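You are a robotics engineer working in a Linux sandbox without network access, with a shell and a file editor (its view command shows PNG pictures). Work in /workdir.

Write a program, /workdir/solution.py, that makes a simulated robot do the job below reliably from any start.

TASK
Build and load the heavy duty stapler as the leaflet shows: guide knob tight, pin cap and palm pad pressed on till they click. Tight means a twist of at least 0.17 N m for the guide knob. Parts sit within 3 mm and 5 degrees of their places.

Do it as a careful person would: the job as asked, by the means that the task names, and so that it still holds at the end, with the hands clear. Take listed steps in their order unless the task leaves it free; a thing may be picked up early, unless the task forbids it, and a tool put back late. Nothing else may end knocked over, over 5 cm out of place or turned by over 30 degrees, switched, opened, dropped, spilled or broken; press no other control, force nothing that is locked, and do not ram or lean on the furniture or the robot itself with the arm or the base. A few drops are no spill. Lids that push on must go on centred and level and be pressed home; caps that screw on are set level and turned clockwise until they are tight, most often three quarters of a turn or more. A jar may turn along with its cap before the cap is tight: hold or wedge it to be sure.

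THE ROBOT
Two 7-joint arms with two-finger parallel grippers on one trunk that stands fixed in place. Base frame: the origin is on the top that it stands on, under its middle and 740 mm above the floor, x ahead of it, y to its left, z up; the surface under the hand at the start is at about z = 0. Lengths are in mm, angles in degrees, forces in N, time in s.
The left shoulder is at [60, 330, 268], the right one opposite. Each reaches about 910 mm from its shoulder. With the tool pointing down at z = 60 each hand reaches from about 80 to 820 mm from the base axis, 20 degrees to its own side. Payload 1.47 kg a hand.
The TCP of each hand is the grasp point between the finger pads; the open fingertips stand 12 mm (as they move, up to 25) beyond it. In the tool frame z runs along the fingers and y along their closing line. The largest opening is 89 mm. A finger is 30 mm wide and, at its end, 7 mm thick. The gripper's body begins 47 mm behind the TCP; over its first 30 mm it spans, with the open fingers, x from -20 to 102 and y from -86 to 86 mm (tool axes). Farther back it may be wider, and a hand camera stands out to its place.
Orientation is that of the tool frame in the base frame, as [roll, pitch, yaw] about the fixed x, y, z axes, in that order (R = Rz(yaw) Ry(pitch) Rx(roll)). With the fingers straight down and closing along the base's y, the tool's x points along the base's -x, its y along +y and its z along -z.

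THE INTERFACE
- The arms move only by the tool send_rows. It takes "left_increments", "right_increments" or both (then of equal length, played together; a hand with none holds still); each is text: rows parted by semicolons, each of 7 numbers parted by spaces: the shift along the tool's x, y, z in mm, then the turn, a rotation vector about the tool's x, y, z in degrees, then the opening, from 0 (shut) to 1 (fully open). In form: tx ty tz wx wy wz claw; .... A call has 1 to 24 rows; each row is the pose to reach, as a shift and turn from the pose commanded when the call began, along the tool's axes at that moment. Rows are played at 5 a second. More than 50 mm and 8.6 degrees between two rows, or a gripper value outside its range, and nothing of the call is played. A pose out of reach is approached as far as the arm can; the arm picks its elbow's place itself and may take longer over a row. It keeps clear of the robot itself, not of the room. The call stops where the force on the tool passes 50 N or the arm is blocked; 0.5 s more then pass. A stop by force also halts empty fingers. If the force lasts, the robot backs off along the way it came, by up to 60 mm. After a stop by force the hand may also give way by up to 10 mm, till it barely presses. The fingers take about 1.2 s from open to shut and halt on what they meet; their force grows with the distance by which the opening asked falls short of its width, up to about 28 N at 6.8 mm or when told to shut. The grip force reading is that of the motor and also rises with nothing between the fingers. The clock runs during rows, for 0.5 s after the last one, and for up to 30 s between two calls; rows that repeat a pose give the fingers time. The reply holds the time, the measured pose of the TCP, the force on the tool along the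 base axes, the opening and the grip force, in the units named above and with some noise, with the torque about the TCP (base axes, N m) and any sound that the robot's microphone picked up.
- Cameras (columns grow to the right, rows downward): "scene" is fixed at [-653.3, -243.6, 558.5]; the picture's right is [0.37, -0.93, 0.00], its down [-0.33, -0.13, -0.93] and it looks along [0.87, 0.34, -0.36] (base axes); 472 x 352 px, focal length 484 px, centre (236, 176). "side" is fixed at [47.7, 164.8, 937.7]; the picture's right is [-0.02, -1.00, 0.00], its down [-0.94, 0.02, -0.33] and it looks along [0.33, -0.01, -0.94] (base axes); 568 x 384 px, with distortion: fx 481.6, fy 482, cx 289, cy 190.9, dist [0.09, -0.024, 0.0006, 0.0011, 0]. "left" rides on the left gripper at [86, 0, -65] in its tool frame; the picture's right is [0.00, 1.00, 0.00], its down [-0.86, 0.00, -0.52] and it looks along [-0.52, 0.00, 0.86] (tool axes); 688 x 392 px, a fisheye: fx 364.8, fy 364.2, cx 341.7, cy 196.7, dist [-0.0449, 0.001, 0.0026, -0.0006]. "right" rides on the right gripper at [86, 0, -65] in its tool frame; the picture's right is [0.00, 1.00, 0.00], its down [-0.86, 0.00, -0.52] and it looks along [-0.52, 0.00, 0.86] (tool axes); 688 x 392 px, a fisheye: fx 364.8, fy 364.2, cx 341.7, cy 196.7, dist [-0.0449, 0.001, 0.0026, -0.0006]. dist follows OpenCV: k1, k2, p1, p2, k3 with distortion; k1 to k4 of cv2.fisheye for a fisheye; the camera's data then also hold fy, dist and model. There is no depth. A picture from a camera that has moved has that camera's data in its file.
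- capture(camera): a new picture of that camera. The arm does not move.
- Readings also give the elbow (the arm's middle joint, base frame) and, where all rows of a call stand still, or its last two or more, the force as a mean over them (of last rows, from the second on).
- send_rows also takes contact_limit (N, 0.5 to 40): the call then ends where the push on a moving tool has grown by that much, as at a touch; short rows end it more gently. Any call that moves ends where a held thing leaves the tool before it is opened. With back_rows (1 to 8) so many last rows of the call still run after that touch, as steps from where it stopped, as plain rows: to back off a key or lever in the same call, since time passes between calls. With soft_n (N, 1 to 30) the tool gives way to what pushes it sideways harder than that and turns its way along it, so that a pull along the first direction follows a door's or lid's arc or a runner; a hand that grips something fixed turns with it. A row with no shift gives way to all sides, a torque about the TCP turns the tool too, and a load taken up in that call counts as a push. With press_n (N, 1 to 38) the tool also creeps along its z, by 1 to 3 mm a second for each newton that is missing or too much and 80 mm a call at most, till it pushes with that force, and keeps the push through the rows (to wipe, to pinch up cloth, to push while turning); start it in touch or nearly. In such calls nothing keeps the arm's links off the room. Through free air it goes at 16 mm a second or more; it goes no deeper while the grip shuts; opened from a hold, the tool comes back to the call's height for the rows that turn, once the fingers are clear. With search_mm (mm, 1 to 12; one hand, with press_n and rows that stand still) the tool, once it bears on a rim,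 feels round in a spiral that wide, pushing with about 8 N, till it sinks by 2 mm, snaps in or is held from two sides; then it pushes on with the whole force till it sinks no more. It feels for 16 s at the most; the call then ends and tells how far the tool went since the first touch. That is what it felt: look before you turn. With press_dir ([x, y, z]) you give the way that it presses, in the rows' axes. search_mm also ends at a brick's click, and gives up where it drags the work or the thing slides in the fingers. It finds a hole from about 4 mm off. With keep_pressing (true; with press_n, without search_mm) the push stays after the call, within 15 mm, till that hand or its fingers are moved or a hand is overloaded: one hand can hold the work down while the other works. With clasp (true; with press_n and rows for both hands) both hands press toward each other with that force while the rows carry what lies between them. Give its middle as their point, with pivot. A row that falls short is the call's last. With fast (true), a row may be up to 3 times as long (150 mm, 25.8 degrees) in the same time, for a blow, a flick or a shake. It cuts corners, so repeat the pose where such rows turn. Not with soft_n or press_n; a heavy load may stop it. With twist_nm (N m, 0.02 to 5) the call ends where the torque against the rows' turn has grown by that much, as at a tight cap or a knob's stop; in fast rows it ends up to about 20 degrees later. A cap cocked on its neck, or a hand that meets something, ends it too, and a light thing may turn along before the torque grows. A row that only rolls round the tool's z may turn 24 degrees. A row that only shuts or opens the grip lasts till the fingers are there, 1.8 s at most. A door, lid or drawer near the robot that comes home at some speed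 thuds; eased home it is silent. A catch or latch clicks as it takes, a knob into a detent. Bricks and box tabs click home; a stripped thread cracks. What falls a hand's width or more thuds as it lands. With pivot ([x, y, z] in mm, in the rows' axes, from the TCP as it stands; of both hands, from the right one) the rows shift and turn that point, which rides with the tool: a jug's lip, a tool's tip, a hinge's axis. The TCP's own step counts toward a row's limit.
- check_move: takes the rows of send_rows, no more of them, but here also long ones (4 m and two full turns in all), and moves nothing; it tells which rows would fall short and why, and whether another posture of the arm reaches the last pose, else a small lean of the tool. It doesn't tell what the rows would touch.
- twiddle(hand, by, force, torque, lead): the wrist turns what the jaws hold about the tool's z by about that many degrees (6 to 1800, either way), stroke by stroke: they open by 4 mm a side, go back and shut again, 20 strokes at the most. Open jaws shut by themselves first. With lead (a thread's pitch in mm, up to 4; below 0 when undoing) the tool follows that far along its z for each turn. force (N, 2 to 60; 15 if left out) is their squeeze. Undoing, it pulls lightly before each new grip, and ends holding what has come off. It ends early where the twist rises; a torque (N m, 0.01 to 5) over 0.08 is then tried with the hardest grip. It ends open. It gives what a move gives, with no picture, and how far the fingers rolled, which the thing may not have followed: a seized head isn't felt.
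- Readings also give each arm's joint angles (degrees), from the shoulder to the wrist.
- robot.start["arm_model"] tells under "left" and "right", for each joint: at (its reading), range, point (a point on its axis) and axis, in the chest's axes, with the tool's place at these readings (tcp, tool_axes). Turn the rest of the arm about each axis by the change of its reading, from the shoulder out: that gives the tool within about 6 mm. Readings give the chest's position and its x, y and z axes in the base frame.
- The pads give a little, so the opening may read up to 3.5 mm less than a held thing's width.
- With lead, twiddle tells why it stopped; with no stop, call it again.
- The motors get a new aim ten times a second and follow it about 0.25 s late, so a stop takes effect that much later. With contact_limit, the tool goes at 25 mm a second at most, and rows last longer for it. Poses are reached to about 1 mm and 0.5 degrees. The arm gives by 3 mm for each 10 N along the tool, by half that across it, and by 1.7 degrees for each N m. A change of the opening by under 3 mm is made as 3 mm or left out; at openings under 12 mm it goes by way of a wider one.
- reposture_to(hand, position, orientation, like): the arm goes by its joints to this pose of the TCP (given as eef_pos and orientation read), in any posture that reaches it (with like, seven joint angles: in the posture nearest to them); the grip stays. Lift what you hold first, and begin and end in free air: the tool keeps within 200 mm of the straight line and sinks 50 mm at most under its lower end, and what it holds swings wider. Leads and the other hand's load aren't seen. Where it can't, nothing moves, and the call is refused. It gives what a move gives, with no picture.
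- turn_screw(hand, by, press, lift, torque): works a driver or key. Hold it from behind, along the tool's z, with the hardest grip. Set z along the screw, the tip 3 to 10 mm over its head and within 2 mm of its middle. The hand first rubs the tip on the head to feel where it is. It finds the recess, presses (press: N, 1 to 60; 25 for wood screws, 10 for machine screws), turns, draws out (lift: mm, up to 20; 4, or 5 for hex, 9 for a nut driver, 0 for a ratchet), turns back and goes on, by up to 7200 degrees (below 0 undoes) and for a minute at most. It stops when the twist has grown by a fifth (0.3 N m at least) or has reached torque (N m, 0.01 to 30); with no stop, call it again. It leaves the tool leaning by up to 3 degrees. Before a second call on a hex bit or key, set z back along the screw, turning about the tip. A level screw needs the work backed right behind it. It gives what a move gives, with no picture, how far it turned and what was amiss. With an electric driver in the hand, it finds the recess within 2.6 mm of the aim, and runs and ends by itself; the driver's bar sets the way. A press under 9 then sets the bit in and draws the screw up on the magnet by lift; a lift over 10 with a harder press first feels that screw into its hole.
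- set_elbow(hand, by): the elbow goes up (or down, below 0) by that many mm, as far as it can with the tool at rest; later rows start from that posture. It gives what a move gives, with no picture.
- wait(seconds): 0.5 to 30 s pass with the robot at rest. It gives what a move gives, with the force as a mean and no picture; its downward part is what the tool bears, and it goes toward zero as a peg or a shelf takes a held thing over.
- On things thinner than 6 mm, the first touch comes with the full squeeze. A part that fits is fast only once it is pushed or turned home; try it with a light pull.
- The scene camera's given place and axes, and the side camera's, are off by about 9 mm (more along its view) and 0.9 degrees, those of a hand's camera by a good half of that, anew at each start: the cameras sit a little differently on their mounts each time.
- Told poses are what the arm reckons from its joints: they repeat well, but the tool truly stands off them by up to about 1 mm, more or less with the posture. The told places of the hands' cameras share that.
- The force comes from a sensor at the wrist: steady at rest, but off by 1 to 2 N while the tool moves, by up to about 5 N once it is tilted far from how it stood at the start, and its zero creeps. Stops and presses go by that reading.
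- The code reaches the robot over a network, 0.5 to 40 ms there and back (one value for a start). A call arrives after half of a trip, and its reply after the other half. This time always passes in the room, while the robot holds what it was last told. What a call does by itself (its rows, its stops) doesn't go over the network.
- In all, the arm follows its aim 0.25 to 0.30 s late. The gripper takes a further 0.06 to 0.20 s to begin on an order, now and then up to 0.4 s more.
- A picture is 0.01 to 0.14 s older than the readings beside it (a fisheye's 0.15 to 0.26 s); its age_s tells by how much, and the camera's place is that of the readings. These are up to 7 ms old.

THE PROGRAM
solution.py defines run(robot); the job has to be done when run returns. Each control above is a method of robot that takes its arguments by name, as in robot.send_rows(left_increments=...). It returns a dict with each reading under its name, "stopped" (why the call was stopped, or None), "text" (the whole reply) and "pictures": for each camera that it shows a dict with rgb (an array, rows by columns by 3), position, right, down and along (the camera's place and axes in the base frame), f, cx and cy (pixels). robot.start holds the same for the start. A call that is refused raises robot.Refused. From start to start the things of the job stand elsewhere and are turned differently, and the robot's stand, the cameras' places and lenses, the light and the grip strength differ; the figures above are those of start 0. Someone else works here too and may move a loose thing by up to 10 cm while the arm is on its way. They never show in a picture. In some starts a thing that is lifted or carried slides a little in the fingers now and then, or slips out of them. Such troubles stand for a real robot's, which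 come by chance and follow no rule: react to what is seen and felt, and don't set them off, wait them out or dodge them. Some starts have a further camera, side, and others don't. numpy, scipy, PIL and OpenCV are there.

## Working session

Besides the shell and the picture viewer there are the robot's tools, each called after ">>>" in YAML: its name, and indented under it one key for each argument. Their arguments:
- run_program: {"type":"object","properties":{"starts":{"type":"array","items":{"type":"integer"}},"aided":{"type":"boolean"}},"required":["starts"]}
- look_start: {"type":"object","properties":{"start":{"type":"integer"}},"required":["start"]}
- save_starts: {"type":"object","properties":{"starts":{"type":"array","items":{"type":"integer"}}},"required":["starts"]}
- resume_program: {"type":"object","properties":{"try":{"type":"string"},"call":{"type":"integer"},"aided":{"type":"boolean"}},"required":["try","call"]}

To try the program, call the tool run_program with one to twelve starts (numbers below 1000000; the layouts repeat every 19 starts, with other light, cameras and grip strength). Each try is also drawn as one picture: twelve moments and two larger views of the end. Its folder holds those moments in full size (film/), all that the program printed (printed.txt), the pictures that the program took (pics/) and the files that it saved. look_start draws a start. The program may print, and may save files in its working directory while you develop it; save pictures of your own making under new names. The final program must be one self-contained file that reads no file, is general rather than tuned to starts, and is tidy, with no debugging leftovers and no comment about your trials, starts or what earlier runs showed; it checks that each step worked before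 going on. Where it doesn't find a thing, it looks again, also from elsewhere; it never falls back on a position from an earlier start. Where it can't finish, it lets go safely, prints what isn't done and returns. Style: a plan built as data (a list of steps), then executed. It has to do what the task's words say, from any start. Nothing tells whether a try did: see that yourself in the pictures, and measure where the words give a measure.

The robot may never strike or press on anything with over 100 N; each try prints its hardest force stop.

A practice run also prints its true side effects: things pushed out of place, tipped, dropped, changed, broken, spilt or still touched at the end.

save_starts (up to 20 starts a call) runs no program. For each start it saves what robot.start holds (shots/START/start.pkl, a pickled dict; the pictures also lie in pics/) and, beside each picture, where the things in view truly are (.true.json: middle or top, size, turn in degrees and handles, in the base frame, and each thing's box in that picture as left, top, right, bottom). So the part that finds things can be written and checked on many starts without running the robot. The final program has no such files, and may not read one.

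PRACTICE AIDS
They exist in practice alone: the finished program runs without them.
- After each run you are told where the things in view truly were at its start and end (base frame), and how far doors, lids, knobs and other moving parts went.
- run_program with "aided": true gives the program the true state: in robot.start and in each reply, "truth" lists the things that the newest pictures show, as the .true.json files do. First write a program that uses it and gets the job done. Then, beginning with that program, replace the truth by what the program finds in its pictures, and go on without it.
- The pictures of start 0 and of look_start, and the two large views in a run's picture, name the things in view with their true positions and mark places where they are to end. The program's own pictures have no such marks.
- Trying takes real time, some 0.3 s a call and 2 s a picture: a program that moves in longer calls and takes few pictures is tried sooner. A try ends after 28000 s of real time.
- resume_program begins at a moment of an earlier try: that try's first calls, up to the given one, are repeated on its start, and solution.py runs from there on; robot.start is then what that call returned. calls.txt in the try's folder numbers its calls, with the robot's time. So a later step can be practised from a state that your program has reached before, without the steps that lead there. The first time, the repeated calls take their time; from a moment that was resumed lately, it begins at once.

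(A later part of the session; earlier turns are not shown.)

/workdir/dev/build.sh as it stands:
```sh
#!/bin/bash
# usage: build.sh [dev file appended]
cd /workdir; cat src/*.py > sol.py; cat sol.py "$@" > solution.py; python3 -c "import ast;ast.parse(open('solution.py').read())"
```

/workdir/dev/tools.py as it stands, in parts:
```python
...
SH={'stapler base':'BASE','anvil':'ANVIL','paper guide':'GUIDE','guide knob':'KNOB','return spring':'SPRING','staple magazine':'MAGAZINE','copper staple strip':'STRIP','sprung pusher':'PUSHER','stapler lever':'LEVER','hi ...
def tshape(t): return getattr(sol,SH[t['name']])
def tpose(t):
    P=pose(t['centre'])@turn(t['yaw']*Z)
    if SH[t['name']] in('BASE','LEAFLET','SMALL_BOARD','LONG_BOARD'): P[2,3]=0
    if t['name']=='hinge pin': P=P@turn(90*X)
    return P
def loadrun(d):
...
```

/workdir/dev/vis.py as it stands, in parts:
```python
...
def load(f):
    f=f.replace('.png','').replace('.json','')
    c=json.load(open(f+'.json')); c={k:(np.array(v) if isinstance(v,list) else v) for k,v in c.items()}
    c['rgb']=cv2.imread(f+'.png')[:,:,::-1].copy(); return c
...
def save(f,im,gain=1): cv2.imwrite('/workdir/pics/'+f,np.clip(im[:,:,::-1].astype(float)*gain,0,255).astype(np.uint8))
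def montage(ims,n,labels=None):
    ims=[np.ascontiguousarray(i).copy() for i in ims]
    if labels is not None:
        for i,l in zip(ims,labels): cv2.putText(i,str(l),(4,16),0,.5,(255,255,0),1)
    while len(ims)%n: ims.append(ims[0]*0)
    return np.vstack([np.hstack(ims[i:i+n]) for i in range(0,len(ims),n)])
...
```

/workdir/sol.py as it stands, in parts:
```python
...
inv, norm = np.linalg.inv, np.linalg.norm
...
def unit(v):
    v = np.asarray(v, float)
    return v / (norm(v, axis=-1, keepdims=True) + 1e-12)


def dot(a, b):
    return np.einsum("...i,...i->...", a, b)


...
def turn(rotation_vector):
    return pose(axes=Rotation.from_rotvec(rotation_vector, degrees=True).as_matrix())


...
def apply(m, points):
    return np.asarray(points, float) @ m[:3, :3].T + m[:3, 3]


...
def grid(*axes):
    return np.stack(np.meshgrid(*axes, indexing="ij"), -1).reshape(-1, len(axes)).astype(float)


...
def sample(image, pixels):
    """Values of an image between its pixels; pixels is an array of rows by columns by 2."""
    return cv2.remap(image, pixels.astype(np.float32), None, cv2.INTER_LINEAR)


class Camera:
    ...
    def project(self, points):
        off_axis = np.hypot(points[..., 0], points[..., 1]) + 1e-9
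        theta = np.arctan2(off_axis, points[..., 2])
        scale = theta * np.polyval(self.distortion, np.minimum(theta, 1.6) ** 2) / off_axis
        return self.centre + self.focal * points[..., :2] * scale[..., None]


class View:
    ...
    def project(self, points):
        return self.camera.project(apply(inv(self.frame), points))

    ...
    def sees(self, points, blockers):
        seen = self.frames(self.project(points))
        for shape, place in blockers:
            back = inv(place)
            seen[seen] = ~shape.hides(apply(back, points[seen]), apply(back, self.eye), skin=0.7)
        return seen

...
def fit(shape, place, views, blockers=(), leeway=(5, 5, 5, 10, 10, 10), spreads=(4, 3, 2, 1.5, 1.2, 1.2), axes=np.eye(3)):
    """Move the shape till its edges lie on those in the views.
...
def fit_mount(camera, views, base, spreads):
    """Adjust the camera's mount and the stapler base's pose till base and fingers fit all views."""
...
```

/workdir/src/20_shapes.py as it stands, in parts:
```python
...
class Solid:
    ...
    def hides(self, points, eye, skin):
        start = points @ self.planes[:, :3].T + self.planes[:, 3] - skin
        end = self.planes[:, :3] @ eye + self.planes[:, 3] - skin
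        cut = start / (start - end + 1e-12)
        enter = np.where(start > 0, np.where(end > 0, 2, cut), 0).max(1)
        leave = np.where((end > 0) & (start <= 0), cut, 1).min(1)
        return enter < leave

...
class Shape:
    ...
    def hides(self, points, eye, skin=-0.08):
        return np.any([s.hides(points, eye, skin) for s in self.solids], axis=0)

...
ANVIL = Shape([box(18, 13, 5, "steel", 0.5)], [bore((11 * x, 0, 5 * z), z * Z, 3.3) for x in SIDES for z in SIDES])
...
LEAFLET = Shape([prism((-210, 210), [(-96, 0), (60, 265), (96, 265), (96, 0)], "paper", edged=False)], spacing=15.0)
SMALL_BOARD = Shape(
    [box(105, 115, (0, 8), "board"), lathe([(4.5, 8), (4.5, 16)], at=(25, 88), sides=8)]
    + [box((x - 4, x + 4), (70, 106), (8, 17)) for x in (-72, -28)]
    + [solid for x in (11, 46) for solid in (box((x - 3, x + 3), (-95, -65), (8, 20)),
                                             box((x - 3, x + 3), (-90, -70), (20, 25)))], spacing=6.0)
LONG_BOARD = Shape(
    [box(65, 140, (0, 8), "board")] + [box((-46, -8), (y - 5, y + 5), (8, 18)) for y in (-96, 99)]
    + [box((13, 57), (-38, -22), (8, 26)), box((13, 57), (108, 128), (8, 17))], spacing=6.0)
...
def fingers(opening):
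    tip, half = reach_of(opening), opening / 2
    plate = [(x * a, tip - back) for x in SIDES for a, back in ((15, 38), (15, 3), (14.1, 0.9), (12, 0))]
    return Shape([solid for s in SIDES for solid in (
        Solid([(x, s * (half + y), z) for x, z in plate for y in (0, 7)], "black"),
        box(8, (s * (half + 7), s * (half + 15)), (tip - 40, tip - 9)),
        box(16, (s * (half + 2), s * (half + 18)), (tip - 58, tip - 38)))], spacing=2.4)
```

View /workdir/pics/m.png

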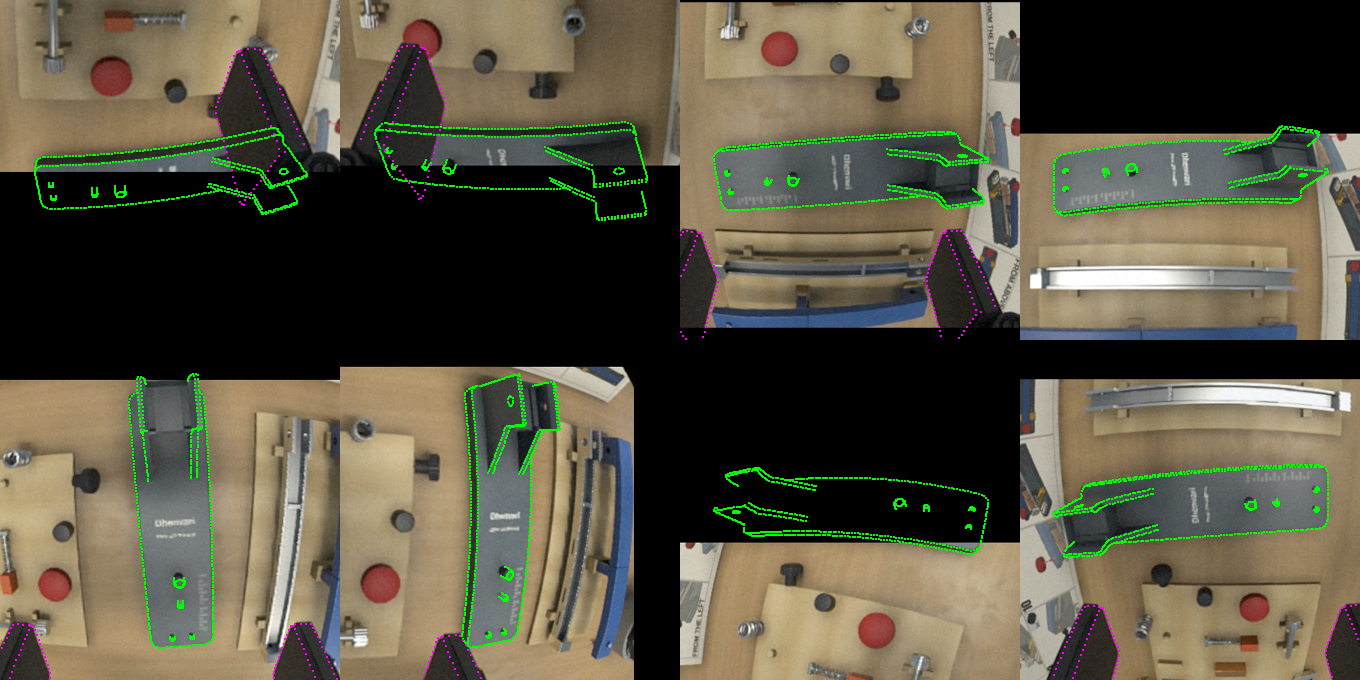

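```bash
cd /workdir && python3 - <<'EOF'
s=open('src/20_shapes.py').read()
s=s.replace("((15, 38), (15, 3), (14.1, 0.9), (12, 0))","((15.8, 38), (15.8, 4.2), (14.9, 2.1), (12.8, 1.2))")
open('src/20_shapes.py','w').write(s)
EOF
dev/build.sh; cat > dev/c2.py <<'EOF'
from tools import *
out={}; cal={}
for s in (1,2,7,8,10,12):
    cam,V,tr=loadrun(f'007_start{s}'); B0=tpose([t for t in tr if t['name']=='stapler base'][0])
    sol.FINGER_WEIGHT=0; B=fit_mount(cam,V[:8],B0,(14,12,10,8,8,6,6,4,4,3,3,2))
    sol.FINGER_WEIGHT=.1; B=fit_mount(cam,V,B,(4,3,2,2,1.5,1.5,1.2,1.2)); cal[s]=(cam.mount,B); print(s,B[2,3])
    F=[]
    for v in V:
        g=np.log(cv2.GaussianBlur(v.rgb.astype(np.float32),(0,0),1)+4); F.append(np.dstack([g[...,0]-g[...,1],g[...,1]-g[...,2],g[...,1]]))
    P=apply(turn(-135*Z),grid(np.arange(-650,-100,10),np.arange(-100,250,10),[0]))
    w=np.median(np.vstack([sample(f,v.project(P)[v.sees(P,v.blockers)][None])[0] for f,v in zip(F[:8],V)]),0); print(w)
    for f in F:
        f[...,:2]-=w[:2]; f[...,2]-=np.median(f[...,2][norm(f[...,:2],axis=2)<.1])
    W=[(tshape(t),tpose(t)) for t in tr if t['tilt']==0 or t['name']=='hinge pin']
    for sh,P in W:
        if sh not in(LEAFLET,SMALL_BOARD,LONG_BOARD): P=fit(sh,P,V,leeway=(1,1,1,1,1,1))
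        if s==7 and sh is ANVIL: continue
        nm=[k for k in SH.values() if getattr(sol,k) is sh][0]
        for f,v in zip(F,V):
            p=sh.faces[:,:3]; ok=~sh.hides(p,apply(inv(P),v.eye))&(dot(sh.faces[:,3:],unit(apply(inv(P),v.eye)-p))>.3); ok&=v.sees(apply(P,p),v.blockers+[x for x in W if x[0] is not sh])
            if ok.sum()==0: continue
            c=sample(f,v.project(apply(P,p[ok]))[None])[0]
            for pa in set(sh.paints[ok]): out.setdefault((nm,pa),[]).append(c[sh.paints[ok]==pa])
pickle.dump(cal,open('cal7.pkl','wb'))
ims=[];lab=[]
for k,c in out.items():
    if k[1] is None: continue
    c=np.vstack(c); print(k,len(c),*[np.percentile(c[:,i],[10,50,90]) for i in range(3)])
    im=np.zeros((220,170,3),np.uint8); H=np.histogram2d(-c[:,1],c[:,0],bins=(220,170),range=((-1.4,.8),(-.7,1.0)))[0]
    im[:]=(255*(H/H.max())**.3)[...,None]; im[140,:,1]=120; im[:,70,1]=120; ims.append(im); lab.append(k[0][:6]+' '+k[1])
save('m.png',montage(ims,6,lab))
EOF
cd dev && python3 c2.py
```

```text
1 -0.9497668868258345
[0.14 0.28 4.91]
2 0.004843448869841261
[0.15 0.33 4.72]
7 -0.45990575434996434
[0.23 0.36 4.82]
8 -0.37879985071672273
[0.12 0.26 4.79]
10 -0.3218437149380226
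[0.15 0.28 4.65]
12 -0.6317039295575824
[0.19 0.32 4.63]
('BASE', np.str_('slate')) 151079 [-0.27 -0.22 -0.08] [-0.39 -0.35 -0.18] [-1.22 -0.39 -0.04]
('BASE', np.str_('steel')) 1195 [-0.25 -0.22 -0.17] [-0.38 -0.34 -0.3 ] [-0.59 -0.23  0.15]
('ANVIL', np.str_('steel')) 12527 [-0.24 -0.16  0.06] [-0.34 -0.27  0.1 ] [-0.44 -0.1   0.23]
('SPRING', np.str_('steel')) 15563 [-0.17 -0.11 -0.04] [-0.3  -0.22 -0.09] [-0.71 -0.31  0.08]
('MAGAZINE', 'steel') 43049 [-0.2  -0.13  0.02] [-0.34 -0.26  0.04] [-0.72 -0.15  0.41]
('STRIP', np.str_('copper')) 42389 [0.11 0.2  0.37] [0.08 0.19 0.61] [-0.85 -0.4   0.14]
('LEVER', 'blue') 22170 [-0.63 -0.49 -0.2 ] [-0.81 -0.74 -0.48] [-0.99 -0.42 -0.15]
('LEVER', 'steel') 140 [-0.4  -0.27 -0.15] [-0.62 -0.49 -0.33] [-0.38 -0.13  0.18]
('PIN', np.str_('steel')) 13392 [-0.19 -0.14 -0.03] [-0.32 -0.26 -0.09] [-0.41 -0.12  0.32]
('KNOB', np.str_('black')) 7953 [-0.19 -0.14  0.01] [-0.34 -0.28  0.01] [-1.56 -0.95 -0.48]
('CAP', np.str_('black')) 12894 [-0.18 -0.08  0.03] [-0.32 -0.16  0.08] [-1.61 -0.99 -0.5 ]
('PAD', np.str_('red')) 19613 [0.56 0.85 0.95] [-0.25 -0.21 -0.02] [-1.69 -0.99 -0.64]
('SMALL_BOARD', 'board') 97894 [-0.04 -0.02  0.01] [-0.04  0.01  0.06] [-0.33  0.11  0.33]
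('LEAFLET', np.str_('paper')) 7039 [-0.19 -0.13 -0.09] [-0.29 -0.22 -0.2 ] [-0.47  0.29  0.54]
('LONG_BOARD', 'board') 17250 [-0.04 -0.02  0.02] [-0.06 -0.    0.06] [-0.73  0.02  0.33]
('PUSHER', np.str_('steel')) 9645 [-0.16 -0.09 -0.01] [-0.29 -0.18  0.  ] [-0.76 -0.36  0.02]
('PUSHER', np.str_('orange')) 9730 [0.26 0.56 0.66] [0.01 0.19 0.44] [-1.37 -0.82 -0.24]
('GUIDE', np.str_('yellow')) 32798 [0.03 0.06 0.14] [0.45 0.86 1.21] [-0.51 -0.03  0.3 ]
```

View /workdir/pics/m.png

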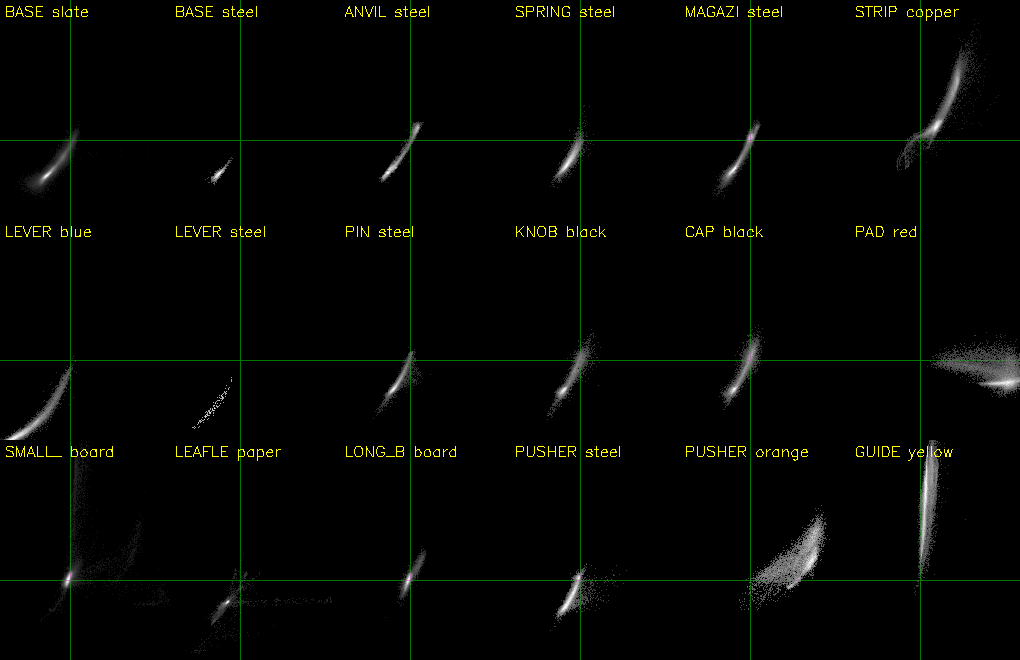

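```bash
cd /workdir && cat > dev/c3.py <<'EOF'
from tools import *
cal=pickle.load(open('cal7.pkl','rb')); ims=[]
for s in (2,12):
    cam,V,tr=loadrun(f'007_start{s}'); cam.mount=cal[s][0]
    xs=np.arange(-820,-20,1.25); ys=np.arange(420,-160,-1.25); P=apply(turn(-135*Z),grid(xs,ys,[8])); acc=[]
    for v in V[:8]:
        ok=v.sees(P,v.blockers).reshape(len(xs),-1); c=sample(cv2.GaussianBlur(v.rgb.astype(np.float32),(0,0),.8),v.project(P).reshape(len(xs),-1,2)); c[~ok]=np.nan; acc.append(c.transpose(1,0,2))
    m=np.nan_to_num(np.nanmedian(acc,0)); g=np.log(m+4); f=g[...,0]-1.5*g[...,1]+.5*g[...,2]; f-=np.median(f)
    n=np.isfinite(np.array(acc)[...,0]).sum(0)
    im=np.repeat(np.clip(128+f*1500,0,255)[...,None],3,2); im[n<3,2]=255; im[n<2,0]=255
    ims+=[m.astype(np.uint8),im.astype(np.uint8)]
save('m.png',montage(ims,2))
EOF
cd dev && python3 c3.py 2>/dev/null
```

```text
(no output)
```

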